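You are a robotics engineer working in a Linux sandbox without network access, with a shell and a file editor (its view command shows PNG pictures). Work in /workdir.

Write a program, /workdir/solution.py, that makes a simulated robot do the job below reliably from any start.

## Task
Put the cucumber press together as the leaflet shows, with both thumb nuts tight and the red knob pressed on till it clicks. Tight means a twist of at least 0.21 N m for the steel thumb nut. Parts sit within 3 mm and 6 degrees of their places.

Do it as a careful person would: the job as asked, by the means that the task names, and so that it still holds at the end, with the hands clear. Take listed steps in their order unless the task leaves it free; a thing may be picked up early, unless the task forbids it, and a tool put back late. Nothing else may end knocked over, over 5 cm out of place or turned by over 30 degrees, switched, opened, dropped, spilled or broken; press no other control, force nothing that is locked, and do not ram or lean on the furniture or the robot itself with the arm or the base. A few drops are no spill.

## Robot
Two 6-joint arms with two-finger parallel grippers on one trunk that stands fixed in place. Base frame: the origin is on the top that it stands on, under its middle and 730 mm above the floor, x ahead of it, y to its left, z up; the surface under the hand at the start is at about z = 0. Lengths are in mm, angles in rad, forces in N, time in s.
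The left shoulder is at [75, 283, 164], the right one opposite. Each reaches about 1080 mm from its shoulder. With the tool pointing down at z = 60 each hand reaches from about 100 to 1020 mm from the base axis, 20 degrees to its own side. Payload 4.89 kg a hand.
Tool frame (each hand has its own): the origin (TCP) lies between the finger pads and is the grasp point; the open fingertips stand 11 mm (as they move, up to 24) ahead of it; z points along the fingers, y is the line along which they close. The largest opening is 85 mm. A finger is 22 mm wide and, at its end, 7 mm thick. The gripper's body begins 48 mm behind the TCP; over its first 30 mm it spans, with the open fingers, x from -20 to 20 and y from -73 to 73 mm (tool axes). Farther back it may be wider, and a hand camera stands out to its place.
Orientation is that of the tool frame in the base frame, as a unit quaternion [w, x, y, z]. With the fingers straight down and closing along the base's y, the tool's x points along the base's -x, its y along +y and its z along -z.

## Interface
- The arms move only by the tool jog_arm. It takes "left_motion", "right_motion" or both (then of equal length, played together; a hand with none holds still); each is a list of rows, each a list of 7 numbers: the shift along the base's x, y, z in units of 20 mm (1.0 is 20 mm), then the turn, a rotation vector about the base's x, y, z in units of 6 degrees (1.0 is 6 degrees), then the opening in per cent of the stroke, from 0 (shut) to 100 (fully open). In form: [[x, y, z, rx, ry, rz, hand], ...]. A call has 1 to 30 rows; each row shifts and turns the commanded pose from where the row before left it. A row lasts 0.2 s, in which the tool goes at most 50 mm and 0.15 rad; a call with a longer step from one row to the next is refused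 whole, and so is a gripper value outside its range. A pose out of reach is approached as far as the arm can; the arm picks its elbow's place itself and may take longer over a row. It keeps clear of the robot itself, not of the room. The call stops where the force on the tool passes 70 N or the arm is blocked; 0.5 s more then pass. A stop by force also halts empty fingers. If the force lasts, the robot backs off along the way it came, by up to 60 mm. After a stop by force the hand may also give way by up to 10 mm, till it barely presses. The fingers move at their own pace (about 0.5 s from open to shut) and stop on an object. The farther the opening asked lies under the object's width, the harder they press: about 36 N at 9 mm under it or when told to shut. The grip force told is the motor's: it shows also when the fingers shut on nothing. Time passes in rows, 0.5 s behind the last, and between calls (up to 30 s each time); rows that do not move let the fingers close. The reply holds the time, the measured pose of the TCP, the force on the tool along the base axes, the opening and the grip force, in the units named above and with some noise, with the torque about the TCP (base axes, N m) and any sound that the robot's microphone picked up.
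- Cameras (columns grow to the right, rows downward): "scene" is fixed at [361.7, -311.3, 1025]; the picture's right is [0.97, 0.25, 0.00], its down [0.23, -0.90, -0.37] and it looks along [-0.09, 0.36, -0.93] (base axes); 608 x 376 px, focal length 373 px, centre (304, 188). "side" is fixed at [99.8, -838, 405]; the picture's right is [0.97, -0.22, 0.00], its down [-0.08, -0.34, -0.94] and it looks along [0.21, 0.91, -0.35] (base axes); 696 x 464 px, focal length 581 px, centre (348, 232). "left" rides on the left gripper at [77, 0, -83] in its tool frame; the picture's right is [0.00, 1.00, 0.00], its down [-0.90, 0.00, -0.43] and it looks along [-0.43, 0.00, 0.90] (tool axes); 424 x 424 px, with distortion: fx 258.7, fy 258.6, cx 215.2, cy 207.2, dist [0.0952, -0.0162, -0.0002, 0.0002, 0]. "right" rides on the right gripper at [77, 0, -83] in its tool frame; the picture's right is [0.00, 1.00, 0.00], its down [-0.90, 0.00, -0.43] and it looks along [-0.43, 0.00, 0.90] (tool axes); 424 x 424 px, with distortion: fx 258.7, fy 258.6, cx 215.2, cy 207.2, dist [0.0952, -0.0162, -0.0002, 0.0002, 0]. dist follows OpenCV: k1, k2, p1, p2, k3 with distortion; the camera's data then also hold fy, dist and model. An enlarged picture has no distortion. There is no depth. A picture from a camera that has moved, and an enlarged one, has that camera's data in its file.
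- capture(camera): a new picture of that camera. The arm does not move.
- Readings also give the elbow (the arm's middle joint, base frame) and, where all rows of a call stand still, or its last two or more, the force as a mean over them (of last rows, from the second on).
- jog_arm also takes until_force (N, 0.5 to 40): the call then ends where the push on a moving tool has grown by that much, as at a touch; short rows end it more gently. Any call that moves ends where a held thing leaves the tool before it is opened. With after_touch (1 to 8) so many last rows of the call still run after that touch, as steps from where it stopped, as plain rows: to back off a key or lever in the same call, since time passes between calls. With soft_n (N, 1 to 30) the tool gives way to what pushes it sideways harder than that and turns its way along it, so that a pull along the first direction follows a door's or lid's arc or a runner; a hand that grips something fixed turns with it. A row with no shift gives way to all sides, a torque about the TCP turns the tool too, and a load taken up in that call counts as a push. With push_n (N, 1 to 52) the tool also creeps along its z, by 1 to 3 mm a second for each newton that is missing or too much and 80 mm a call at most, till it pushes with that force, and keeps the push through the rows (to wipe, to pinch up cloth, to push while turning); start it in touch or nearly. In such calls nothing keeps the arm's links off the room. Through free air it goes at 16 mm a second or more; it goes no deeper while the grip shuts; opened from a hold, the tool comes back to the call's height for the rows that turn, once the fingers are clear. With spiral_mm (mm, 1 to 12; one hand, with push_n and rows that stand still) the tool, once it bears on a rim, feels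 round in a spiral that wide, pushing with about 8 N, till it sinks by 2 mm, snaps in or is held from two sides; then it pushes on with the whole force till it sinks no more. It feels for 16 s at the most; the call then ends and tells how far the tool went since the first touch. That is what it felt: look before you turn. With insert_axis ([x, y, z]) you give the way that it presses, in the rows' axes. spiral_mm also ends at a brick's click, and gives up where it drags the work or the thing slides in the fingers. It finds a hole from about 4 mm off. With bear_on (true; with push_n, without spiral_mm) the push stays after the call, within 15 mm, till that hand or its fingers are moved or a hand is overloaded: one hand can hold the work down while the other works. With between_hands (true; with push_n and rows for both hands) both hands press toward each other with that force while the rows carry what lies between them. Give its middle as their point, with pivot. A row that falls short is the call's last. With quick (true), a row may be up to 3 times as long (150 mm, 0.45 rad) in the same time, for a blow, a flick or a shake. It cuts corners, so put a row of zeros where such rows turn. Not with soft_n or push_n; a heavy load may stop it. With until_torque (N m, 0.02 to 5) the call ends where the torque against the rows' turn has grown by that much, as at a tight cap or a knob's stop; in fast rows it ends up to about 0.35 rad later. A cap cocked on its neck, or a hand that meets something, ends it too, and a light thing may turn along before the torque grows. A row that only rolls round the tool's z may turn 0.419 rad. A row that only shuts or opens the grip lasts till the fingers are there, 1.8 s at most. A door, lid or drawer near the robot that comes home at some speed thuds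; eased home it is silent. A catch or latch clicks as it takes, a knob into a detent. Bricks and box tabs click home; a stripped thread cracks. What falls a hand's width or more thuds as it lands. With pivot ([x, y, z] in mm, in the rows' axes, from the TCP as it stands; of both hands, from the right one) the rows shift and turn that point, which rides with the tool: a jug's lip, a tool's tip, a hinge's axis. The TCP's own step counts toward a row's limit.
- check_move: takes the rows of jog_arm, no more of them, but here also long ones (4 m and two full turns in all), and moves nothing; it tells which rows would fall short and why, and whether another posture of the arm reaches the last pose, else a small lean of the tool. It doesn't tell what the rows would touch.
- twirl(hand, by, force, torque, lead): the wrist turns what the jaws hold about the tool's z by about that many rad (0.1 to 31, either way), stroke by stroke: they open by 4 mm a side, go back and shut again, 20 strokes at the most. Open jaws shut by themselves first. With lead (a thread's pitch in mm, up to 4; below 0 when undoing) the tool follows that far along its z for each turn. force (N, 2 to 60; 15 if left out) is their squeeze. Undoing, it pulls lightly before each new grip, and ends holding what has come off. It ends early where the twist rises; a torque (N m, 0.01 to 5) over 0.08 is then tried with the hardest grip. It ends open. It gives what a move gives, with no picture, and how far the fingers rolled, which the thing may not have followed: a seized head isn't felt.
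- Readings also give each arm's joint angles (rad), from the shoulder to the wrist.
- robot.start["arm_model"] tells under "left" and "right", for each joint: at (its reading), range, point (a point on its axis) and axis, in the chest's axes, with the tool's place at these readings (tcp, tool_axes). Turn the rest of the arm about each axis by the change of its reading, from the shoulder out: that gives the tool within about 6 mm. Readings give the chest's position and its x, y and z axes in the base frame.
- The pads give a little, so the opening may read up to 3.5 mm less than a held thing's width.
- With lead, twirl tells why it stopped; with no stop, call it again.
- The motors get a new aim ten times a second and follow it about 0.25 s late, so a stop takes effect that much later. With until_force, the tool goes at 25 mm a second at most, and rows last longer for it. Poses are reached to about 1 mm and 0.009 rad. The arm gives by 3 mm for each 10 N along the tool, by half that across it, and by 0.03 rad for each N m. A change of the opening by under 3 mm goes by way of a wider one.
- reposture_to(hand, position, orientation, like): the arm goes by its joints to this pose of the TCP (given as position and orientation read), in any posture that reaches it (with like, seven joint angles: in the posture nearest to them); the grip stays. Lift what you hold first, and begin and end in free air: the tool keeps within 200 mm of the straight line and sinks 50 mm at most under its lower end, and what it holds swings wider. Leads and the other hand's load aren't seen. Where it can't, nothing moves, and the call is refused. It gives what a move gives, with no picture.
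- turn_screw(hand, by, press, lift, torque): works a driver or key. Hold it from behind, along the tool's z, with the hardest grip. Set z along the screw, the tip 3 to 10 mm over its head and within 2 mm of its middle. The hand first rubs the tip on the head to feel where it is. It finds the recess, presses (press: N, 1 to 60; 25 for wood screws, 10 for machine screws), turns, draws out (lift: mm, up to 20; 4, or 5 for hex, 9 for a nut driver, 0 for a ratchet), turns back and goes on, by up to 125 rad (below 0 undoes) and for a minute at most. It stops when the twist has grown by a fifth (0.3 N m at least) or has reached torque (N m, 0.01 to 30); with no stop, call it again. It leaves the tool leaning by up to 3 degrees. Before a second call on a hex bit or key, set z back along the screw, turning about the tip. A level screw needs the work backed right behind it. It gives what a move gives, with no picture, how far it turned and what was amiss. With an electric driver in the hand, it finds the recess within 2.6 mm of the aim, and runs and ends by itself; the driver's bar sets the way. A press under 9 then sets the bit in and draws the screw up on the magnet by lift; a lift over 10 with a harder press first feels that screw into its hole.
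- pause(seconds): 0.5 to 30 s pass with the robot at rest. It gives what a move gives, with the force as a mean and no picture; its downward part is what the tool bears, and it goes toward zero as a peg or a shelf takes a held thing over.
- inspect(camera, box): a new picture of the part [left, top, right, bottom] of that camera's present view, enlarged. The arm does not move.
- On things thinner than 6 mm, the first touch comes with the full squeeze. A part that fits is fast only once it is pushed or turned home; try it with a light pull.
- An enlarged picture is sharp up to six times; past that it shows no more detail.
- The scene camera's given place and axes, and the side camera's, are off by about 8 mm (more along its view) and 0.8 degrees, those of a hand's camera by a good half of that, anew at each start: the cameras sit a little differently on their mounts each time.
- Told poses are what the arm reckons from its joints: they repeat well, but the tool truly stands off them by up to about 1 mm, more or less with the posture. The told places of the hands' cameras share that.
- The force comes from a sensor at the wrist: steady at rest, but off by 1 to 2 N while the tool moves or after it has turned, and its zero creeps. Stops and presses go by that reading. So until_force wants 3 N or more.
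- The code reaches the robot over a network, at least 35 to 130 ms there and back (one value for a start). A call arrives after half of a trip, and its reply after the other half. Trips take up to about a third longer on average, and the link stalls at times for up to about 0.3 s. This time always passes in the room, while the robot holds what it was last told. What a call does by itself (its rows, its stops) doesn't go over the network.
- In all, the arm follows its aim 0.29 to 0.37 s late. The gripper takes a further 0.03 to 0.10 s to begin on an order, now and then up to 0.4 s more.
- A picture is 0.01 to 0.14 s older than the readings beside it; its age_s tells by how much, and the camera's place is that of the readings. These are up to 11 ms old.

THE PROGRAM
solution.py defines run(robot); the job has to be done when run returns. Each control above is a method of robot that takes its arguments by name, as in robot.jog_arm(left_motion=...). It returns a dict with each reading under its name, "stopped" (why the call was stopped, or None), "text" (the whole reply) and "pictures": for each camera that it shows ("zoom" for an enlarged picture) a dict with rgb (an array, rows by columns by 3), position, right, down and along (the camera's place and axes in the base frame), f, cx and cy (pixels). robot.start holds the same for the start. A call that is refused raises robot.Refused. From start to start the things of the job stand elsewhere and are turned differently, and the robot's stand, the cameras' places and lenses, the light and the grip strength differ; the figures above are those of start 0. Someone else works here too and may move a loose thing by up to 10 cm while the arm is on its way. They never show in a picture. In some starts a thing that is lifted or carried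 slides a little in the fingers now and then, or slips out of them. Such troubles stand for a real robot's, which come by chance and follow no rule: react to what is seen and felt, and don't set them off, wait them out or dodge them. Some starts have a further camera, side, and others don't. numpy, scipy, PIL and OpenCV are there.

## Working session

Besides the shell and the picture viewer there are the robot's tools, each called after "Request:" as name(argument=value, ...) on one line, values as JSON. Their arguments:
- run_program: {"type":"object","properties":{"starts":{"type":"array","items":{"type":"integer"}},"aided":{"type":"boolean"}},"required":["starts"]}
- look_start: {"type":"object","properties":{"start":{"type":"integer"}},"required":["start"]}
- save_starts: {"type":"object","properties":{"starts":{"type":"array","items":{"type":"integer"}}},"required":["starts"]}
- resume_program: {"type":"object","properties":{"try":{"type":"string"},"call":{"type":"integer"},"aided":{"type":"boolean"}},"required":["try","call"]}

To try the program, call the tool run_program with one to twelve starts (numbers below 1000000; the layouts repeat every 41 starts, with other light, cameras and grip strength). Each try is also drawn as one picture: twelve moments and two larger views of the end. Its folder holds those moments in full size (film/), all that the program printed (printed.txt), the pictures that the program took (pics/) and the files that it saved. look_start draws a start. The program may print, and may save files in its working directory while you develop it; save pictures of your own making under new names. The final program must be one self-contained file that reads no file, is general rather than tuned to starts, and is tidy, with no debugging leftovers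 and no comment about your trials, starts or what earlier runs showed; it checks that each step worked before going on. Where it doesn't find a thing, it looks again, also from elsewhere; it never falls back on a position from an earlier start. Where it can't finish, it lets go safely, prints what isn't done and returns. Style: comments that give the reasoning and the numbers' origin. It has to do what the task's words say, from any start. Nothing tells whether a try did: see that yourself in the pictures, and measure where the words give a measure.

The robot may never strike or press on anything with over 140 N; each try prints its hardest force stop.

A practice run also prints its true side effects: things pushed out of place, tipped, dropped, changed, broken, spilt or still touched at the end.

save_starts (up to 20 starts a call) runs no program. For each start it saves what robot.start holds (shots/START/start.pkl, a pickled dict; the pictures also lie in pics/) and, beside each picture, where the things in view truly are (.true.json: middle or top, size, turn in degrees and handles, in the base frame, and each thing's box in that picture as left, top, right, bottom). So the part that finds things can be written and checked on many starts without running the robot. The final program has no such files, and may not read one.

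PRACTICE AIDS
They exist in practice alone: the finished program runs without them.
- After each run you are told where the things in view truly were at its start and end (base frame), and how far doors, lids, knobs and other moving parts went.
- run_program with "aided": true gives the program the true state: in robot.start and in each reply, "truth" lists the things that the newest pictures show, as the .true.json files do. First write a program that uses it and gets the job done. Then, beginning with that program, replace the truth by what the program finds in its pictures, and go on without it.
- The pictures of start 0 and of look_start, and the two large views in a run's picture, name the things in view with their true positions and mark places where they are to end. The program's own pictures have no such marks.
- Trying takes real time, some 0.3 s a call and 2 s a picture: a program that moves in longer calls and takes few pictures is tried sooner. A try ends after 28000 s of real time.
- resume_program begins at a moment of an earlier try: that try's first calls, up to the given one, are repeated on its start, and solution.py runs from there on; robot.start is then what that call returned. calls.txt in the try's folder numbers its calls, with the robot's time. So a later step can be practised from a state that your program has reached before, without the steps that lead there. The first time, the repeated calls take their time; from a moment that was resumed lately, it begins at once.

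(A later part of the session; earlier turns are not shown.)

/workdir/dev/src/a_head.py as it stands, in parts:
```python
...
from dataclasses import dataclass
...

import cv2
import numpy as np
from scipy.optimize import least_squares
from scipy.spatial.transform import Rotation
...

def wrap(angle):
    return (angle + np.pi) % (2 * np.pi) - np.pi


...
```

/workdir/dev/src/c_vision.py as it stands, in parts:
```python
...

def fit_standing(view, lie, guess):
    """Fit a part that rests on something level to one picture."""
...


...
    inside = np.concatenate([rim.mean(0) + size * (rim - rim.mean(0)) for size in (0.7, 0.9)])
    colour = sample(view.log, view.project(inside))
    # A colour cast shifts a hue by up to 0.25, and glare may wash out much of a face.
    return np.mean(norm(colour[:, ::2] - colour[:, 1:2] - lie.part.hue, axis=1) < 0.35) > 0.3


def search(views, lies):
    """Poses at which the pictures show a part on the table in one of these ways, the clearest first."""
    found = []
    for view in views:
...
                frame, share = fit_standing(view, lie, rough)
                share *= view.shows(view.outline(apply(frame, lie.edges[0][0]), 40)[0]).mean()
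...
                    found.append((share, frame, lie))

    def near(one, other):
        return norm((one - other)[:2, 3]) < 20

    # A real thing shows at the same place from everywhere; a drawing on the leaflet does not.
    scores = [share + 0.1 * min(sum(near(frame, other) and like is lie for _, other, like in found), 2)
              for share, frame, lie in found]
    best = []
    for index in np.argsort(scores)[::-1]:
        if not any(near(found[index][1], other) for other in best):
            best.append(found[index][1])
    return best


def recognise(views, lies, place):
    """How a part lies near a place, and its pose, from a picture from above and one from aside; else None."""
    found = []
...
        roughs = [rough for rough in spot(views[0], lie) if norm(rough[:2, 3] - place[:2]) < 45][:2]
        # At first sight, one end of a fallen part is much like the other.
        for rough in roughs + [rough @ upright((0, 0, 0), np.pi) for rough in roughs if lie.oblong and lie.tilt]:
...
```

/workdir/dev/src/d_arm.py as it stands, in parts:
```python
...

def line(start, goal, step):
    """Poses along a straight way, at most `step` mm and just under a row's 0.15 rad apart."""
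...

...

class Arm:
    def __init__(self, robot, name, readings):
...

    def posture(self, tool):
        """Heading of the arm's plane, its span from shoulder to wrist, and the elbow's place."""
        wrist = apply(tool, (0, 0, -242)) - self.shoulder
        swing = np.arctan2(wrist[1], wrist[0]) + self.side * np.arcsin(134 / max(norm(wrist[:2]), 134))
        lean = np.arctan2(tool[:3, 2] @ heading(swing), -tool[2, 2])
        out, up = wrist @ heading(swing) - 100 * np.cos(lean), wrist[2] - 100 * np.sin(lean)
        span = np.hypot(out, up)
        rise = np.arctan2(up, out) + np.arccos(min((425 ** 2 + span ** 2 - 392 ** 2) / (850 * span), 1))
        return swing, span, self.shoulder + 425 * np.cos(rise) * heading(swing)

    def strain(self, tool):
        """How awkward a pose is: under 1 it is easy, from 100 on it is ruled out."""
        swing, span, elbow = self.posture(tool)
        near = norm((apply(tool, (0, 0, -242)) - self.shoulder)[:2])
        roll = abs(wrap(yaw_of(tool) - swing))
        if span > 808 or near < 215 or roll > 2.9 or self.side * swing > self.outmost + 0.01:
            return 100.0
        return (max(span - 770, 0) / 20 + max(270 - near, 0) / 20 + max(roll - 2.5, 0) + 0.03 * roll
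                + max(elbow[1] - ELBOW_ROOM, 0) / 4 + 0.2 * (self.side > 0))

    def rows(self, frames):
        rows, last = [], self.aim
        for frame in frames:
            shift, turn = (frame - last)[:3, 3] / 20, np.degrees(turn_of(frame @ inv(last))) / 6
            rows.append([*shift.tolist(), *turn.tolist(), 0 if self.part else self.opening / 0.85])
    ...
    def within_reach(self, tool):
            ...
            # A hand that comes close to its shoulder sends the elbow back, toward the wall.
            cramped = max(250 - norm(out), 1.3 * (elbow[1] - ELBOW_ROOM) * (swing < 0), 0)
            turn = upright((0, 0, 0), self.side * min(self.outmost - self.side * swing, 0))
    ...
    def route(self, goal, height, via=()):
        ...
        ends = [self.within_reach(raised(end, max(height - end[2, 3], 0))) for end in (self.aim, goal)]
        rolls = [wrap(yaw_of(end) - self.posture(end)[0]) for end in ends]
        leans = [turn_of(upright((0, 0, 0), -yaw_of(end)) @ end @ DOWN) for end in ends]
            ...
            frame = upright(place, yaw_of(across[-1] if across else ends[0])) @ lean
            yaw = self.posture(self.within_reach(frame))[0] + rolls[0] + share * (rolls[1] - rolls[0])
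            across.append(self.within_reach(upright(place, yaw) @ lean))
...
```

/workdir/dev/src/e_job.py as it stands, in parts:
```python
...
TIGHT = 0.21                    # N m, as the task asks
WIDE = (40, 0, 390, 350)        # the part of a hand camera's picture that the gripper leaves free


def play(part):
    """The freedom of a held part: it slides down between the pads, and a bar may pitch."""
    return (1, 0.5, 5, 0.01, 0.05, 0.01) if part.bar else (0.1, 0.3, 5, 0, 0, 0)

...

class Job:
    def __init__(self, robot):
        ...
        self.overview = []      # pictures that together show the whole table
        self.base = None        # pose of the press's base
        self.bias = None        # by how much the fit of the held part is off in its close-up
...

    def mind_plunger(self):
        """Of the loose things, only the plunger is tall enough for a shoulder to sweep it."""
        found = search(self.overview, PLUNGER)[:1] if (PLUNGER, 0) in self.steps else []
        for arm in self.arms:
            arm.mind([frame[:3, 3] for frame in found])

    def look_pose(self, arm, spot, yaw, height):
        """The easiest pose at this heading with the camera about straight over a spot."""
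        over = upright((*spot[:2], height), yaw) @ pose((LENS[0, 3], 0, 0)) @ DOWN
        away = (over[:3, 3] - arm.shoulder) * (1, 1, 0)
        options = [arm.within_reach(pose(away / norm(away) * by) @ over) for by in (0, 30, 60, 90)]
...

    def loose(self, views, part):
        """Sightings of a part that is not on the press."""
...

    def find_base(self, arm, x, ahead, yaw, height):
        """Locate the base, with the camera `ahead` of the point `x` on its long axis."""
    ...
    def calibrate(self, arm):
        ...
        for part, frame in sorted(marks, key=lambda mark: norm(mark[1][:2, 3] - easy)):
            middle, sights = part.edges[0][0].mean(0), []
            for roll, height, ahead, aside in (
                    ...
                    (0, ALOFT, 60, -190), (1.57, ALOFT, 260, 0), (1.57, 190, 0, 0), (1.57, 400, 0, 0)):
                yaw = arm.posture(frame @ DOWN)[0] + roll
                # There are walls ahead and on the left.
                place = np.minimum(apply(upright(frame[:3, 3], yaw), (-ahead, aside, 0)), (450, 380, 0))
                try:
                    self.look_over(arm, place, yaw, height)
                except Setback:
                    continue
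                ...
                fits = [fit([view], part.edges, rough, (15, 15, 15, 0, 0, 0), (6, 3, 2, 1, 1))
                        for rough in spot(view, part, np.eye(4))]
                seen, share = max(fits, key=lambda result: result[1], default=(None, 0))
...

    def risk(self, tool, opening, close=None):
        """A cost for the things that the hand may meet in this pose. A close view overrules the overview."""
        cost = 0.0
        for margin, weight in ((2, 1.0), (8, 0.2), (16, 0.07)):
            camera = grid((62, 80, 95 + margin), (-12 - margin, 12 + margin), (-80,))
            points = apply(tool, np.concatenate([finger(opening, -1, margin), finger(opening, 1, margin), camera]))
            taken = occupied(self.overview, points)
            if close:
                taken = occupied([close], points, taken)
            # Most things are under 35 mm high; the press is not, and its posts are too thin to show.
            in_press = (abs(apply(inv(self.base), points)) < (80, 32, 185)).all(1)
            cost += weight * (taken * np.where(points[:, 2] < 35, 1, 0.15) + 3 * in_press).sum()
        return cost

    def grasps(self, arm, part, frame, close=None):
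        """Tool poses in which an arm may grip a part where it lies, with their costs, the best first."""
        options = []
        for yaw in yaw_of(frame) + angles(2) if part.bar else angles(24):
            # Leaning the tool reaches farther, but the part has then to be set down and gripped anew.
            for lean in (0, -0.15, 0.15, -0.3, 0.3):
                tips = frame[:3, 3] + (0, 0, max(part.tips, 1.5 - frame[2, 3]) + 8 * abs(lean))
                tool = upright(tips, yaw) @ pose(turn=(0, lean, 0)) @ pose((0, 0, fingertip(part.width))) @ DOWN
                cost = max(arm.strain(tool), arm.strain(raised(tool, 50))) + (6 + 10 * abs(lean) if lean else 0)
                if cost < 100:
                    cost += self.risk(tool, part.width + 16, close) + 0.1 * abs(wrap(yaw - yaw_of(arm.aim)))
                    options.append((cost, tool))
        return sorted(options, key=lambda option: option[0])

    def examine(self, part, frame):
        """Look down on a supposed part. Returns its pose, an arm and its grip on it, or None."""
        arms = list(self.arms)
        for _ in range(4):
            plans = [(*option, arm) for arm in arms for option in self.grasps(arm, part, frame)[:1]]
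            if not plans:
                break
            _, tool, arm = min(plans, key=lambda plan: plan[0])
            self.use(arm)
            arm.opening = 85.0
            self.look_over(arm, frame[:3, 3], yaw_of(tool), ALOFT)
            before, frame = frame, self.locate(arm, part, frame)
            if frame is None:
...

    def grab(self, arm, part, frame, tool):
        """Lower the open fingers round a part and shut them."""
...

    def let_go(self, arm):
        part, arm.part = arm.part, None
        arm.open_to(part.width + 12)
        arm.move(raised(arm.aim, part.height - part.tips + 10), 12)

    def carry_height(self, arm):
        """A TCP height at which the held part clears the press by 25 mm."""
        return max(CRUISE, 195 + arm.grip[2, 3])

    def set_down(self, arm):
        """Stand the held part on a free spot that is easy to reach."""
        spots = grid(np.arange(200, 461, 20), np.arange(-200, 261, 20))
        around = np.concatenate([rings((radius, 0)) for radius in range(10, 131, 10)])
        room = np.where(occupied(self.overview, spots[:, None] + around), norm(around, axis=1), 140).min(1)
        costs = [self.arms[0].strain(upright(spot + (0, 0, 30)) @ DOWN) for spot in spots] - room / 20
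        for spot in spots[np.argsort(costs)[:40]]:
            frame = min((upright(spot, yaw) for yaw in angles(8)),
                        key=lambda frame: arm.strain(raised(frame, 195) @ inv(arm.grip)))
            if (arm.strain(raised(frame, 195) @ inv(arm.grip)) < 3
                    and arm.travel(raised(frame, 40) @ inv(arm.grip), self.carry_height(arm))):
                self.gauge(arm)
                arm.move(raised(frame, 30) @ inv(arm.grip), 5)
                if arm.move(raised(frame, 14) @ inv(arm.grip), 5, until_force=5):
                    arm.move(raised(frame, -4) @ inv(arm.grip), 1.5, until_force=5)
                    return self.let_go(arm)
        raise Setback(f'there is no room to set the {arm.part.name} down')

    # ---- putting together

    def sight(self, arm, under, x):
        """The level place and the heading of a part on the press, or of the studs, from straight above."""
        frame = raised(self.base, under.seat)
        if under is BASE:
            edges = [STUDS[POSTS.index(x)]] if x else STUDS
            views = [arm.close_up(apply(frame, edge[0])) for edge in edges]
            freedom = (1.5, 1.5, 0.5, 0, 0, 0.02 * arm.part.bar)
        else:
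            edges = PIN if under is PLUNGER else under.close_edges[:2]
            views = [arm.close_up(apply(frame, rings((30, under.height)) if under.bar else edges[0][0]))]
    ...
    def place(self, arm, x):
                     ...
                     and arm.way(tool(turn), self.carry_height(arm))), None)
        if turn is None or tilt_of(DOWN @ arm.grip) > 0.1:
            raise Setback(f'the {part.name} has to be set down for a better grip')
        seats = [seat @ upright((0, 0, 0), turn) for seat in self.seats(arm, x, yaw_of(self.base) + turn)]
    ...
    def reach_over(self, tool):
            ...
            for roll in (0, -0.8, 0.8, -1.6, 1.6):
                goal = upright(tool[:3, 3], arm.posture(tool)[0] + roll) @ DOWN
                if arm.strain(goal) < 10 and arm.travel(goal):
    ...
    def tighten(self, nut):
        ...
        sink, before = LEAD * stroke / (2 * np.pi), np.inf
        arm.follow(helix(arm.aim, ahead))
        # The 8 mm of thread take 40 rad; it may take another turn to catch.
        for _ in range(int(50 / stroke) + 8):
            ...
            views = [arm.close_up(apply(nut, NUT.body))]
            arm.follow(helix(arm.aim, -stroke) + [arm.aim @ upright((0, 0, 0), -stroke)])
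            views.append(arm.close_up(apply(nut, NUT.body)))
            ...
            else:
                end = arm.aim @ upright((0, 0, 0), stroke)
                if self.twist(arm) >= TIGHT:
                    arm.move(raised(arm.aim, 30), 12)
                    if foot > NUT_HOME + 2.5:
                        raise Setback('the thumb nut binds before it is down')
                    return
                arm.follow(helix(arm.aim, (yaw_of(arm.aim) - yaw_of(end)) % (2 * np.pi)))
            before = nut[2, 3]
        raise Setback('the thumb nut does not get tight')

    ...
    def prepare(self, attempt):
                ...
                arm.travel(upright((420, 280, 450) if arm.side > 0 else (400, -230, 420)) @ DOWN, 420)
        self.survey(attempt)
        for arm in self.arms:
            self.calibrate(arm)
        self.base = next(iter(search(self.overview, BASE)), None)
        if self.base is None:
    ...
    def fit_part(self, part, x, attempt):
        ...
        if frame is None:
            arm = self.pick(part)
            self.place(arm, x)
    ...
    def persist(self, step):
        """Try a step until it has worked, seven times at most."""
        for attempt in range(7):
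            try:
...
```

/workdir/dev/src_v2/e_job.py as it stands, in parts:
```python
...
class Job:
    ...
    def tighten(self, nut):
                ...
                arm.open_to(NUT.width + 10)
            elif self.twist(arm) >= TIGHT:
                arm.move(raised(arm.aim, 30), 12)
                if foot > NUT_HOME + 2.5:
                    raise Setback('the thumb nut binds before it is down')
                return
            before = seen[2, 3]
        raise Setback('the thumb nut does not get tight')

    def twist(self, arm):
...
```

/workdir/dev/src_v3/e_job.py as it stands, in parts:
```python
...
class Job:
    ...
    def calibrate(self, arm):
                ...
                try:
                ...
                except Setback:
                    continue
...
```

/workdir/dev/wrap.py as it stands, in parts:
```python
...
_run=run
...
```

View /tmp/m.png

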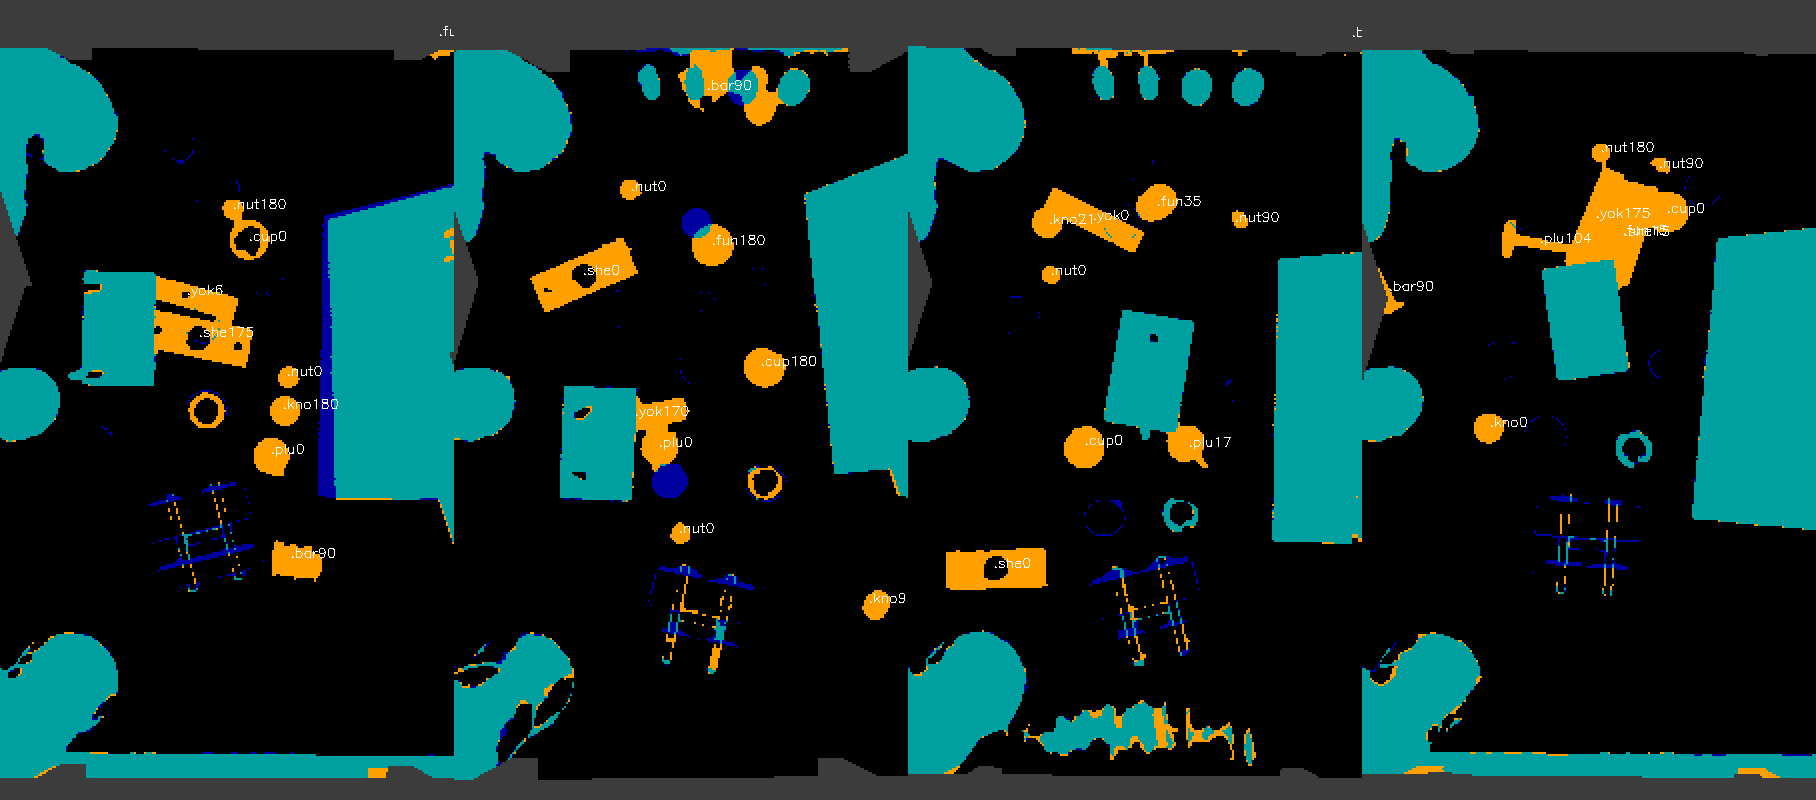

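```bash
cd /workdir/dev; cat > /tmp/e.py <<'E'
import sys;sys.path.insert(0,'/workdir/dev')
from sub import *
sub('a_head.py',"from scipy.optimize","from scipy import ndimage\nfrom scipy.optimize")
between('c_vision.py',"def fit_standing(","",'''def coloured(view, lie, frame):
    """Whether the picture has the part's hue inside its outline."""
    rim = view.outline(apply(frame, lie.edges[0][0]), 40)[0]
    inside = np.concatenate([rim.mean(0) + size * (rim - rim.mean(0)) for size in (0.7, 0.9)])
    colour = sample(view.log, view.project(inside))
    # A colour cast shifts a hue by up to 0.25, and glare may wash a strong one out by half or more.
    off = norm(colour[:, ::2] - colour[:, 1:2] - lie.part.hue, axis=1)
    return np.mean(off < max(0.35, 0.55 * norm(lie.part.hue))) > 0.25


def search(views, part):
    """Poses at which the pictures show a part upright on the table, the clearest first."""
    found, lie, turn = [], part.lies[0], 0.2 * part.bar
    for view in views:
        for rough in spot(view, lie):
            frame, _ = fit([view], part.edges, rough, (10, 10, 6, 0, 0, turn), (6, 3, 1.5))
            # From one place the height is vague: move along the line of sight to the nearest that can be.
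            sight = apply(frame, middle_of(part.edges[0][0])) - view.eye[:3, 3]
            rise = min(np.subtract(part.rests, frame[2, 3]), key=abs)
            frame = pose(sight * rise / sight[2]) @ frame
            frame, share = fit([view], part.edges, frame, (10, 10, 0, 0, 0, turn), (2, 1.5))
            share *= view.shows(view.outline(apply(frame, part.edges[0][0]), 40)[0]).mean()
            if share > 0.4 and coloured(view, lie, frame):
                found.append((share, frame))
    # A real thing shows at the same place from everywhere; a drawing on the leaflet does not.
    scores = [share + 0.1 * min(sum(apart(frame, other) < 20 for _, other in found), 2) for share, frame in found]
    return distinct(found[index][1] for index in np.argsort(scores)[::-1])


def newcomers(views, earlier):
    """Places where the earlier pictures showed bare table and these show a thing, whatever its shape."""
    xs, ys = np.arange(-40, 640, 3), np.arange(-560, 530, 3)
    table = grid(xs, ys, (10,)).reshape(len(ys), len(xs), 3)
    new = ndimage.binary_fill_holes(occupied(views, table, False) & ~occupied(earlier, table, False))
    labels, count = ndimage.label(ndimage.binary_opening(new, np.ones((3, 3))))
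    # A nut on its side, the smallest case, covers some 40 of these 3 mm cells.
    patches = [table[labels == label] for label in range(1, count + 1)]
    return [upright(patch.mean(0) * (1, 1, 0)) for patch in patches if len(patch) > 20]


def recognise(views, lies, near):
    """Which of these ways a part lies and where, from a picture from above and one from aside; else None."""
    found = []
    for lie in lies:
        edges, turn = [*lie.edges, *lie.details], 0.2 * lie.oblong
        roughs = [rough for rough in spot(views[0], lie) if apart(rough, near) < 50][:2]
        if lie.oblong and lie.tilt:
            # At first sight, one end of a fallen part is much like the other.
            roughs += [rough @ upright((0, 0, 0), np.pi) for rough in roughs]
        # It rests level or, what is less likely, leans on something or lies on the 12 mm plate.
        trials = [(0, rest, (10, 10, 1, 0, 0, turn)) for rest in lie.part.rests]
        trials += [(0.12, height, (10, 10, 10, 0.3, 0.3, turn)) for height in (5, 13)]
        for rough, (doubt, height, freedom) in product(roughs, trials):
            frame, _ = fit(views, lie.edges, raised(rough, height - rough[2, 3]), freedom, (6, 3))
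            frame, share = fit(views, edges, frame, freedom, (4, 2, 1.5))
            # Steel on its side mirrors the table, so that half of its outline may be missing.
            if (share > (0.45 if lie.oblong and lie.tilt else 0.58) and coloured(views[0], lie, frame)
                    and -3 < apply(frame, lie.body)[:, 2].min() < 17):
                # A second edge speaks for a lie if it shows, and against it if it does not.
                found.append(((share - 0.5) * min(len(edges), 2) - doubt, lie, frame))
    return max(found, key=lambda result: result[0])[1:] if found else None


''')
sub('a_head.py',"from functools import cached_property, partial\n","from functools import cached_property, partial\nfrom itertools import product\n")
sub('a_head.py',"def wrap(",'''def apart(one, other):
    """The level distance between two poses."""
    return norm((one - other)[:2, 3])


def distinct(frames):
    """The poses without those that repeat an earlier one's place."""
    kept = []
    for frame in frames:
        if all(apart(frame, other) > 20 for other in kept):
            kept.append(frame)
    return kept


def wrap(''')
# ---- arm
sub('d_arm.py',"def line(",'''def hand(width, margin):
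    """Points on the fingers, the camera, the plug opposite it, the gripper's body and the wrist."""
    ys = (-12 - margin, 12 + margin)
    body = [(38 + margin, z) for z in (-100, -125, -150)] + [(55 + margin, z) for z in (-190, -240, -290)]
    return np.concatenate([finger(width, -1, margin), finger(width, 1, margin), rings(*body)[::4],
                           grid((62, 80, 95 + margin), ys, (-80, -115)), grid((-55 - margin,), ys, (-86, -125))])


def line(''')
sub('d_arm.py','''and the elbow's place."""''','''and the y of its leftmost joint."""''')
sub('d_arm.py',"return swing, span, self.shoulder + 425 * np.cos(rise) * heading(swing)","return swing, span, self.shoulder[1] + max(np.sin(swing) * np.array([425 * np.cos(rise), out])), self.shoulder[2] + up")
between('d_arm.py',"    def posture","    def rows",'''    def posture(self, tool):
        """How the arm stands for a pose. Its links are 425 and 392 mm long; its wrist, 242 mm behind
        the TCP, is set off by 134 mm to the side and by 100 mm across the tool."""
        wrist = apply(tool, (0, 0, -242)) - self.shoulder
        swing = np.arctan2(wrist[1], wrist[0]) + self.side * np.arcsin(134 / max(norm(wrist[:2]), 134))
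        lean = np.arctan2(tool[:3, 2] @ heading(swing), -tool[2, 2])
        out, up = wrist @ heading(swing) - 100 * np.cos(lean), wrist[2] - 100 * np.sin(lean)
        span = np.hypot(out, up)
        rise = np.arctan2(up, out) + np.arccos(min((425 ** 2 + span ** 2 - 392 ** 2) / (850 * span), 1))
        leftmost = self.shoulder[1] + max(425 * np.cos(rise) * np.sin(swing), out * np.sin(swing))
        return Posture(wrist * (1, 1, 0), swing, span, leftmost, self.shoulder[2] + up)

    def strain(self, tool):
        """How awkward a pose is: under 1 it is easy, from 100 on it is ruled out."""
        wrist, swing, span, leftmost, lowest = self.posture(tool)
        near, roll = norm(wrist), abs(wrap(yaw_of(tool) - swing))
        # Stretched, folded up, rolled to the wrist's stop at 3.05 rad, or sweeping over the things.
        if span > 808 or near < 215 or roll > 2.9 or lowest < 130 or self.side * swing > self.outmost + 0.01:
            return 100.0
        # The cost grows toward those limits. The right arm has no wall beside it, so it wins a tie.
        return (max(span - 770, 0) / 20 + max(270 - near, 0) / 20 + max(roll - 2.5, 0) + 0.03 * roll
                + max(170 - lowest, 0) / 20 + max(leftmost - ELBOW_ROOM, 0) / 4 + 0.2 * (self.side > 0))

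''')
sub('d_arm.py',"class Arm:",'''class Posture(NamedTuple):
    wrist: np.ndarray   # level offset of the wrist from the shoulder
    swing: float        # heading of the arm's plane
    span: float         # from the shoulder to the forearm's end
    leftmost: float     # y of the elbow or of the forearm's end
    lowest: float       # z of the forearm's end


class Arm:''')
sub('a_head.py',"from itertools import product\n","from itertools import product\nfrom typing import NamedTuple\n")
sub('d_arm.py',"""            swing, span, elbow = self.posture(tool)
            out = (apply(tool, (0, 0, -242)) - self.shoulder) * (1, 1, 0)
""","""            out, swing, span, leftmost, _ = self.posture(tool)
""")
sub('d_arm.py',"1.3 * (elbow[1] - ELBOW_ROOM)","1.3 * (leftmost - ELBOW_ROOM)")
sub('d_arm.py',"self.posture(end)[0]","self.posture(end).swing");sub('d_arm.py',"(frame))[0] + rolls","(frame)).swing + rolls")
sub('e_job.py',"arm.posture(frame @ DOWN)[0]","arm.posture(frame @ DOWN).swing");sub('e_job.py',"arm.posture(tool)[0]","arm.posture(tool).swing")
# ---- job
sub('e_job.py',"""leaves free
""","""leaves free
MIDDLE = pose((300, 0, 0))      # of the table
ROOM = (495, 450, np.inf)       # up to here an upright hand keeps off the walls ahead and on the left
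# Leans of the hand, with the camera going up. At either end, the camera or the plug nears the table.
LEANS = (-0.72, -0.5, -0.3, -0.15, 0, 0.15, 0.3, 0.5, 0.72, 0.95, 1.12)
""")
sub('e_job.py',"class Job:",'''def leaning(place, yaw, lean):
    """A pose of the tool, leaning from straight down about the line along which it closes."""
    return upright(place, yaw) @ pose(turn=(0, lean, 0)) @ DOWN


def overlap(part, frame, tool):
    """How far the fingertips reach below a part's top."""
    return apply(frame, part.body)[:, 2].max() - apply(tool, finger(part.width, 1))[:, 2].min()


class Job:''')
sub('e_job.py',"""        self.base = None  ""","""        self.first = []         # the overview from before anything was moved
        self.tall = []          # places of loose things that are taller than pictures tell
        self.base = None  """)
between('e_job.py',"    def mind_plunger","    def look_pose",'''    def mind_plunger(self):
        """Only the plunger is tall enough for a shoulder to sweep it, and its rod hardly shows."""
        self.tall = [frame[:3, 3] for frame in search(self.overview, PLUNGER)[:1]] if (PLUNGER, 0) in self.steps else []
        for arm in self.arms:
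            arm.mind(self.tall)

''')
sub('e_job.py',"""        away = (over[:3, 3]""","""        over[:3, 3] = np.minimum(over[:3, 3], ROOM)
        away = (over[:3, 3]""")
sub('e_job.py',"""                # There are walls ahead and on the left.
                place = np.minimum(apply(upright(frame[:3, 3], yaw), (-ahead, aside, 0)), (450, 380, 0))
                try:
                    self.look_over(arm, place, yaw, height)
""","""                try:
                    self.look_over(arm, apply(upright(frame[:3, 3], yaw), (-ahead, aside, 0)), yaw, height)
""")
sub('e_job.py',"spot(view, part, np.eye(4))","spot(view, part.lies[0])");sub('e_job.py',"part.edges[0][0].mean(0), []","middle_of(part.edges[0][0]), []")
between('e_job.py',"    def loose","    def find_base",'''    def suspects(self, part):
        """Places where a part may lie, the likeliest first: where something has turned up, or where it seems to show."""
        new = sorted(newcomers(self.overview, self.first), key=partial(apart, MIDDLE))
        seen = search(self.overview, part)
        on_plate = [(abs((inv(self.base) @ frame)[:2, 3]) < PLATE.max(0)[:2]).all() for frame in seen]
        return distinct(new[:3] + [seen[index] for index in np.flatnonzero(np.logical_not(on_plate))[:3]]
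                        + [seen[index] for index in np.flatnonzero(on_plate)[:2]])

    def locate(self, arm, lies, near, yaw):
        """Look closely at a place. Returns how a part lies there, that lie's pose and a wide view; else None."""
        radius = max(norm(lie.body[:, :2], axis=1).max() for lie in lies) + 10
        room = near[:3, 3] + rings((radius, 0), (radius, lies[0].part.height))
        # The camera sees little of what is behind it, so it steps back or aside, toward the open.
        asides = [upright(near[:3, 3], yaw) @ pose(step) for step in ((-160, 0, 0), (-50, 130, 0), (-50, -130, 0))]
        self.use(arm)
        arm.opening = 85.0
        self.look_over(arm, min(asides, key=partial(apart, MIDDLE))[:3, 3], yaw, ALOFT - 20)
        slanting = arm.close_up(room)
        self.look_over(arm, near[:3, 3], yaw, ALOFT)
        found = recognise([arm.close_up(room), slanting], lies, near)
        return found and (*found, arm.picture(WIDE))

''')
between('e_job.py',"    def risk","    def grab",'''    def risk(self, tool, opening, close=None):
        """A cost for the things that the hand may meet in this pose. A close view overrules the overview."""
        points = apply(tool, [hand(opening, margin) for margin in (2, 8, 16)])
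        taken = occupied(self.overview, points)
        if close:
            taken = occupied([close], points, taken)
        # Most things are under 35 mm high; the press is not, and its posts are too thin to show.
        solid = (abs(apply(inv(self.base), points)) < (80, 32, 185)).all(-1)
        for place in self.tall:
            solid |= (abs(points - place) < (10, 10, PLUNGER.height + 5)).all(-1)
        likely = np.interp(points[..., 2], (30, 40, 100, 130), (1, 0.15, 0.15, 0.02))
        return (taken * likely + 3 * solid).sum(1) @ (1, 0.2, 0.07)

    def grasps(self, arm, part, frame, close=None):
        """Tool poses in which an arm may grip a part where it lies, with their costs, the best first."""
        axis, options = frame[:3, 2], []
        if part.bar:
            yaws = yaw_of(frame) + angles(2)
        else:
            yaws = np.arctan2(axis[1], axis[0]) + angles(2) if norm(axis[:2]) > 0.15 else angles(24)
        # A fallen part is taken in the middle of the pads, 10 mm from their tips.
        height, depth = (part.tips, 0) if tilt_of(frame) < 1 else (part.waist, 10)
        for yaw in yaws:
            along = np.arctan2(axis @ heading(yaw), axis[2])
            for lean in {np.clip(along, LEANS[0], LEANS[-1]), *LEANS}:
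                tool = leaning(apply(frame, (0, 0, height)), yaw, lean) @ pose((0, 0, depth - fingertip(part.width)))
                tool = raised(tool, max(1.5 - apply(tool, finger(part.width, 1))[:, 2].min(), 0))
                # A grip that is not along the part's axis serves only to stand it somewhere else,
                # and no straighter than the hand can lean there.
                back = wrap(lean - along)
                cost = max(arm.strain(tool), arm.strain(raised(tool, 50))) + 6 * (abs(back) > 0.01) + 5 * abs(lean)
                cost += 20 * abs(back - np.clip(back, LEANS[0], LEANS[-1])) + 0.1 * abs(wrap(yaw - yaw_of(arm.aim)))
                if cost < 100:
                    options.append((cost + self.risk(tool, part.width + 16, close), tool))
        return sorted(options, key=lambda option: option[0])

    def examine(self, lies, near):
        """Look at a supposed part. Returns how it lies, that lie's pose, an arm and its grip on it; else None."""
        part, frame, arms, best, least = lies[0].part, near, list(self.arms), None, np.inf
        while True:
            # An arm grips only what its own camera has seen. The other looks too if it may do clearly better.
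            hopes = [(*option, arm) for arm in arms for option in self.grasps(arm, part, frame)[:1]]
            hope, tool, arm = min(hopes, key=lambda option: option[0], default=(np.inf, None, None))
            found = hope + 3 < least and self.locate(arm, lies, near, yaw_of(tool))
            if not found:
                return best
            lie, near, close = found
            frame = near @ lie.pose
            arms.remove(arm)
            for cost, tool in self.grasps(arm, part, frame, close)[:30]:
                if cost < least and arm.can_follow(arm.route(tool, CRUISE)):
                    best, least = (lie, near, arm, tool), cost

    def pick(self, lies):
        """Find a part that lies in one of these ways and lift it; returns the arm that holds it."""
        part = lies[0].part
        found = next(filter(None, (self.examine(lies, near) for near in self.suspects(part))), None)
        if not found:
            raise Setback(f'the {part.name} was not found within reach')
        lie, frame, arm, tool = found
        above = raised(tool, overlap(part, frame @ lie.pose, tool) + 12)
        self.use(arm)
        arm.opening = part.width + 16
        if not arm.travel(above):
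            raise Setback(f'the {part.name} is out of reach')
        seen, share = fit([arm.close_up(apply(frame, lie.body))], lie.edges, frame, (10, 10, 0, 0, 0, 0.2 * lie.oblong))
        if share < 0.35 or apart(seen, frame) > 3:
            raise Setback(f'the {part.name} has been moved')
        self.grab(arm, part, frame @ lie.pose, tool)
        for view in self.overview + self.first:
            view.hide(apply(frame, lie.body))
        arm.move(above, 10)
        return arm

''')
between('e_job.py',"    def let_go","    # ---- putting",'''    def let_go(self, arm):
        part, arm.part = arm.part, None
        arm.open_to(part.width + 12)
        arm.move(raised(arm.aim, overlap(part, arm.aim @ arm.grip, arm.aim) + 10), 12)

    def carry_height(self, arm):
        """A TCP height at which the held part clears the press by 25 mm."""
        return max(CRUISE, 195 + norm(arm.grip[:3, 3]))

    def set_down(self, arm):
        """Put the held part on a free spot that is easy to reach, as upright as the hand can lean.

        A part that lay on its head is then on its side or tips onto its foot.
        """
        part = arm.part
        lean = np.clip(np.arctan2(arm.grip[0, 2], -arm.grip[2, 2]), LEANS[0], LEANS[-1])
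        tool = leaning((0, 0, 0), 0, lean)
        body = apply(tool @ arm.grip, part.body)
        lowest = min(body[:, 2].min(), apply(tool, hand(part.width, 0))[:, 2].min())
        tool = inv(pose((*middle_of(body)[:2], lowest))) @ tool
        spots = grid(np.arange(160, 431, 30), np.arange(-270, 271, 30))
        disc = np.concatenate([rings((radius, 0)) for radius in range(5, 126, 10)])
        # The wooden rests hardly show, but the first overview has the parts that lay on them.
        taken = occupied(self.overview, spots[:, None] + disc) | occupied(self.first, spots[:, None] + disc)
        rooms = np.where(taken, norm(disc, axis=1), 130).min(1) - part.body[:, 0].max()
        options = []
        for index, yaw in product(np.argsort(-rooms)[:40], angles(12)):
            goal = upright(spots[index], yaw) @ tool
            cost = arm.strain(goal) + self.arms[0].strain(upright(spots[index] + (0, 0, 30)) @ DOWN)
            if cost < 100:
                options.append((cost + self.risk(goal, part.width + 12) + 200 / max(rooms[index], 1), goal))
        for _, goal in sorted(options, key=lambda option: option[0])[:60]:
            if arm.way(goal, self.carry_height(arm)) and arm.travel(raised(goal, 35), self.carry_height(arm)):
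                arm.move(raised(goal, -4), 1.5, until_force=5)
                return self.let_go(arm)
        raise Setback(f'there is no room to set the {part.name} down')

''')
sub('e_job.py',"""        part = arm.part
        # At 0.7 rad""","""        part = arm.part
        if tilt_of(DOWN @ arm.grip) > 0.1:
            raise Setback(f'the {part.name} has to be stood up and gripped anew')
        # At 0.7 rad""")
sub('e_job.py',"""if turn is None or tilt_of(DOWN @ arm.grip) > 0.1:
            raise Setback(f'the {part.name} has to be set down for a better grip')""","""if turn is None:
            raise Setback(f'the {part.name} has to be set down for the other hand')""")
sub('e_job.py',"""        self.survey(attempt)
        for arm in self.arms:
""","""        self.survey(attempt)
        self.first = self.overview
        for arm in self.arms:
""")
sub('e_job.py',"arm = self.pick(part)","arm = self.pick(part.lies if attempt else part.lies[:1])")
sub('e_job.py',"seven times","ten times");sub('e_job.py',"range(7)","range(10)")
# strokes by absolute roll
sub('e_job.py',"""        arm.follow(helix(arm.aim, ahead))
""","""        centre = yaw_of(middle) + (back - ahead) / 2

        def roll_to(end):
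            frames = helix(arm.aim, end * stroke / 2 - wrap(centre - yaw_of(arm.aim)))
            arm.follow(frames + frames[-1:])

        roll_to(1)
""")
sub('e_job.py',"arm.follow(helix(arm.aim, -stroke) + [arm.aim @ upright((0, 0, 0), -stroke)])","roll_to(-1)")
sub('e_job.py',"""            else:
                end = arm.aim @ upright((0, 0, 0), stroke)
                if self.twist(arm) >= TIGHT:
                    arm.move(raised(arm.aim, 30), 12)
                    if foot > NUT_HOME + 2.5:
                        raise Setback('the thumb nut binds before it is down')
                    return
                arm.follow(helix(arm.aim, (yaw_of(arm.aim) - yaw_of(end)) % (2 * np.pi)))
""","""            elif self.twist(arm) >= TIGHT:
                arm.move(raised(arm.aim, 30), 12)
                if foot > NUT_HOME + 2.5:
                    raise Setback('the thumb nut binds before it is down')
                return
            else:
                roll_to(1)
""")
E
python3 /tmp/e.py; cd /workdir; python3 - <<'E'
s=open('/workdir/dev/wrap.py').read()
s=s.replace("""        if isinstance(v,Part) and v.edges[0][0] is edges[0][0]: return k""","""        if isinstance(v,Part) and any(e.edges[0][0] is edges[0][0] for e in [v,*v.lies]): return k""")
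s=s.replace("""    if who=='fit_standing': who=sys._getframe(2).f_code.co_name if freedom[2]==0 else 'search'
    if who not in('search',""","""    if who not in('recognise','search',""")
s=s.replace("_run=run\n","""_rec=recognise
def recognise(views,lies,near):
    r=_rec(views,lies,near);P=lies[0].part;key={'strainer':'funnel'}.get(P.name,P.name.split()[-1]);T=_S['truth'].get(views[0].n) or []
    t=min(T,key=lambda t:norm(near[:2,3]-t['centre'][:2])-30*t['name'].endswith(key)) if T else None
    s='' if not t else 'TRUE %s %s tilt %s'%(t['name'],t['centre'],t.get('tilt'))
    if r:
        f=r[1]@r[0].pose;E=[*r[0].edges,*r[0].details];s='tilt %.0f q%.2f %s '%(np.degrees(tilt_of(f)),_fit(views,E,r[1],(.1,.1,.1,0,0,0),(1.5,))[1],apply(f,(0,0,P.height/2)).round(1))+s
    log('   RECOG',P.name,[v.n for v in views],near[:2,3].round(),'' if r else 'NONE',s)
    _S.setdefault('recs',[]).append(dict(name=P.name,n=len(lies),views=[v.n for v in views],near=near,mount=views[0].camera.mount,true=t))
    if r: _S['fits'].append(dict(who='recog',name=_ename(E),views=[v.n for v in views],frame=r[1],q=0,mount=views[0].camera.mount,edges=E))
    return r
_new=newcomers
def newcomers(a,b):
    r=_new(a,b)
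    if r: log('   NEW',[f[:2,3].round() for f in r])
    return r
_grab=Job.grab
def grab(s,arm,part,frame,tool):
    log('   GRASP',part.name,arm.name,'lean %.2f roll %.2f'%(np.arcsin(tool[2,0]),wrap(yaw_of(tool)-arm.posture(tool).swing)));return _grab(s,arm,part,frame,tool)
Job.grab=grab
_run=run
""")
open('/workdir/dev/wrap.py','w').write(s)
E
cat > dev/sab.py <<'E'
# practice only: let each part fall once, tilted, on its way to the press
import zlib
_place=Job.place;_done=set();_MAXP=45
def place(s,arm,x):
    part=arm.part
    if (part.name,x) in _done: return _place(s,arm,x)
    _done.add((part.name,x));rng=np.random.default_rng(zlib.crc32(str((arm.robot.start['right_position'],part.name,x)).encode()))
    for _ in range(400):
        sp=np.array([rng.uniform(170,420),rng.uniform(-280,280),0]);yaw=arm.posture(upright(sp)@DOWN).swing+rng.choice([-1,1])*rng.uniform(1.8,2.5)
        if norm((sp-s.base[:3,3])[:2])<140 or occupied(s.overview,sp+rings((10,0),(30,0),(50,0))).any(): continue
        g=upright(sp+(0,0,215),yaw)@DOWN;g2=g@pose(turn=(0,-rng.uniform(1.0,1.9)*(.2 if part.bar else 1),0))
        if arm.strain(g)<5 and s.risk(g2,60)<1.5 and arm.posture(g2).leftmost<480 and arm.can_follow(arm.route(g,260)+line(g,g2,20)): break
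    else: return _place(s,arm,x)
    arm.travel(g,s.carry_height(arm));arm.move(g2);arm.part=None;arm.open_to(85);arm.move(g)
    raise Setback('DROP '+part.name)
Job.place=place
_p0=_print
def _print(*a,**k):
    if not k and len(a)>1:
        t=' '.join(map(str,a))
        for u,v in(('Setback: ',''),('the ',''),('has to be stood up and gripped anew','UP'),('was not found within reach','LOST'),('thumb ',''),('juice ',''),(' out of hand','')): t=t.replace(u,v)
        return _p0(t,end=' ')
    _p0(*a,**k)
E
python3 dev/build.py dev/wrap.py dev/sab.py; python3 -m pyflakes solution.py 2>&1 | head -5
```

```text
1417 lines
python3.13: No module named pyflakes
```

Request:
run_program(starts=[17,24], aided=true)

```text
start 17: the program ran to its end; ended at 1129 s after 764 calls; force stops 0; side effects: sd cell1 tipped; sd cell1 was pushed out of place; picture: runs/024_start17/film.png
truly, at the start (base frame, mm): press base middle [319.0, -45.0, 76.0], turned -80.0 degrees; juice cup middle [126.0, -128.0, 13.0], turned 6.0 degrees; press shelf middle [311.0, 278.0, 15.0], turned -14.0 degrees; strainer funnel middle [253.0, 172.0, 16.0], turned -105.0 degrees; press barrel middle [162.0, -29.0, 30.0], turned -104.0 degrees; press plunger middle [279.0, -268.0, 47.0], turned 105.0 degrees; press yoke middle [331.0, 359.0, 17.0], turned -14.0 degrees; steel thumb nut middle [449.0, -16.0, 8.0], turned -112.0 degrees; steel thumb nut middle [433.0, -358.0, 8.0], turned 123.0 degrees; palm knob middle [304.0, -353.0, 13.0], turned -33.0 degrees; cucumber press leaflet middle [605.0, 1.0, 133.0], turned -89.0 degrees; cell cap middle [465.0, -465.0, 13.0], turned -90.0 degrees; cell cap middle [390.0, -465.0, 13.0], turned -90.0 degrees; round cell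 middle [320.0, -465.0, 25.0], turned -90.0 degrees; bar rest middle [320.0, 315.0, 6.0], turned -14.0 degrees
truly, at the end (base frame, mm): press base middle [319.0, -45.0, 76.0], turned -80.0 degrees; juice cup middle [320.0, -45.0, 25.0], turned 176.0 degrees; press shelf middle [320.0, -45.0, 55.0], turned 100.0 degrees; strainer funnel middle [357.0, -442.0, 16.0], turned 97.0 degrees; press barrel middle [162.0, -29.0, 30.0], turned -104.0 degrees; press plunger middle [279.0, -268.0, 47.0], turned 105.0 degrees; press yoke middle [331.0, 358.0, 17.0], turned -14.0 degrees; steel thumb nut middle [449.0, -16.0, 8.0], turned -112.0 degrees; steel thumb nut middle [433.0, -358.0, 8.0], turned 123.0 degrees; palm knob middle [304.0, -353.0, 13.0], turned -33.0 degrees; cell cap middle [402.0, -470.0, 13.0], turned -95.0 degrees; round cell middle [255.0, -465.0, 25.0], turned -90.0 degrees; round cell middle [287.0, -483.0, 13.0], turned -38.0 degrees; cell cap middle [465.0, -465.0, 13.0], turned -90.0 degrees; gear cover middle [380.0, -556.0, 17.0], turned -179.0 degrees; cover rest middle [380.0, -556.0, 6.0], turned 1.0 degrees
[103] DROP cup. [151] cup UP. [262] DROP shelf. [381] DROP strainer. [439] fingers met something beside strainer. [475] fingers met something beside strainer. [511] fingers met something beside strainer. [567] fingers met something beside strainer. [601] fingers met something beside strainer. [635] fingers met something beside strainer. [695] fingers met something beside strainer. [729] fingers met something beside strainer. [763] fingers met something beside strainer. [764] Not done: strainer, barrel, plunger, yoke, nut, nut, knob END

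start 24: the program ran to its end; ended at 676 s after 791 calls; force stops 0; side effects: none; picture: runs/024_start24/film.png
truly, at the start (base frame, mm): press base middle [294.0, -121.0, 76.0], turned -98.0 degrees; juice cup middle [172.0, -63.0, 13.0], turned 68.0 degrees; press shelf middle [299.0, 177.0, 15.0], turned 4.0 degrees; strainer funnel middle [236.0, 49.0, 16.0], turned 62.0 degrees; press barrel middle [219.0, -278.0, 30.0], turned -59.0 degrees; press plunger middle [471.0, -320.0, 47.0], turned -38.0 degrees; press yoke middle [293.0, 260.0, 17.0], turned 4.0 degrees; steel thumb nut middle [399.0, -348.0, 8.0], turned 52.0 degrees; steel thumb nut middle [395.0, -188.0, 8.0], turned -112.0 degrees; palm knob middle [409.0, -56.0, 13.0], turned -75.0 degrees; cucumber press leaflet middle [569.0, -25.0, 133.0], turned -85.0 degrees; cell cap middle [465.0, -565.0, 13.0], turned -90.0 degrees; strainer rest middle [365.0, 70.0, 9.0], turned -90.0 degrees; cell cap middle [390.0, -565.0, 13.0], turned -90.0 degrees; bar rest middle [296.0, 215.0, 6.0], turned 4.0 degrees
truly, at the end (base frame, mm): press base middle [294.0, -121.0, 76.0], turned -98.0 degrees; juice cup middle [294.0, -121.0, 25.0], turned -72.0 degrees; press shelf middle [294.0, -121.0, 55.0], turned 82.0 degrees; strainer funnel middle [236.0, 49.0, 16.0], turned 62.0 degrees; press barrel middle [219.0, -278.0, 30.0], turned -59.0 degrees; press plunger middle [471.0, -320.0, 47.0], turned -38.0 degrees; press yoke middle [293.0, 260.0, 17.0], turned 4.0 degrees; steel thumb nut middle [399.0, -348.0, 8.0], turned 52.0 degrees; steel thumb nut middle [395.0, -188.0, 8.0], turned -112.0 degrees; palm knob middle [409.0, -56.0, 13.0], turned -75.0 degrees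; bar rest middle [296.0, 215.0, 6.0], turned 4.0 degrees
[106] DROP cup. [234] right camera cannot get over [-68. 279.]. [319] DROP shelf. [466] right camera cannot get over [  1. 409.]. [502] robot refused a call (row 1 steps farther than a row can; nothing moved). [538] robot refused a call (row 1 steps farther than a row can; nothing moved). [574] robot refused a call (row 1 steps farther than a row can; nothing moved). [610] robot refused a call (row 1 steps farther than a row can; nothing moved). [646] robot refused a call (row 1 steps farther than a row can; nothing moved). [682] robot refused a call (row 1 steps farther than a row can; nothing moved). [718] robot refused a call (row 1 steps farther than a row can; nothing moved). [754] robot refused a call (row 1 steps farther than a row can; nothing moved). [790] robot refused a call (row 1 steps farther than a row can; nothing moved). [791] Not done: strainer, barrel, plunger, yoke, nut, nut, knob END
```

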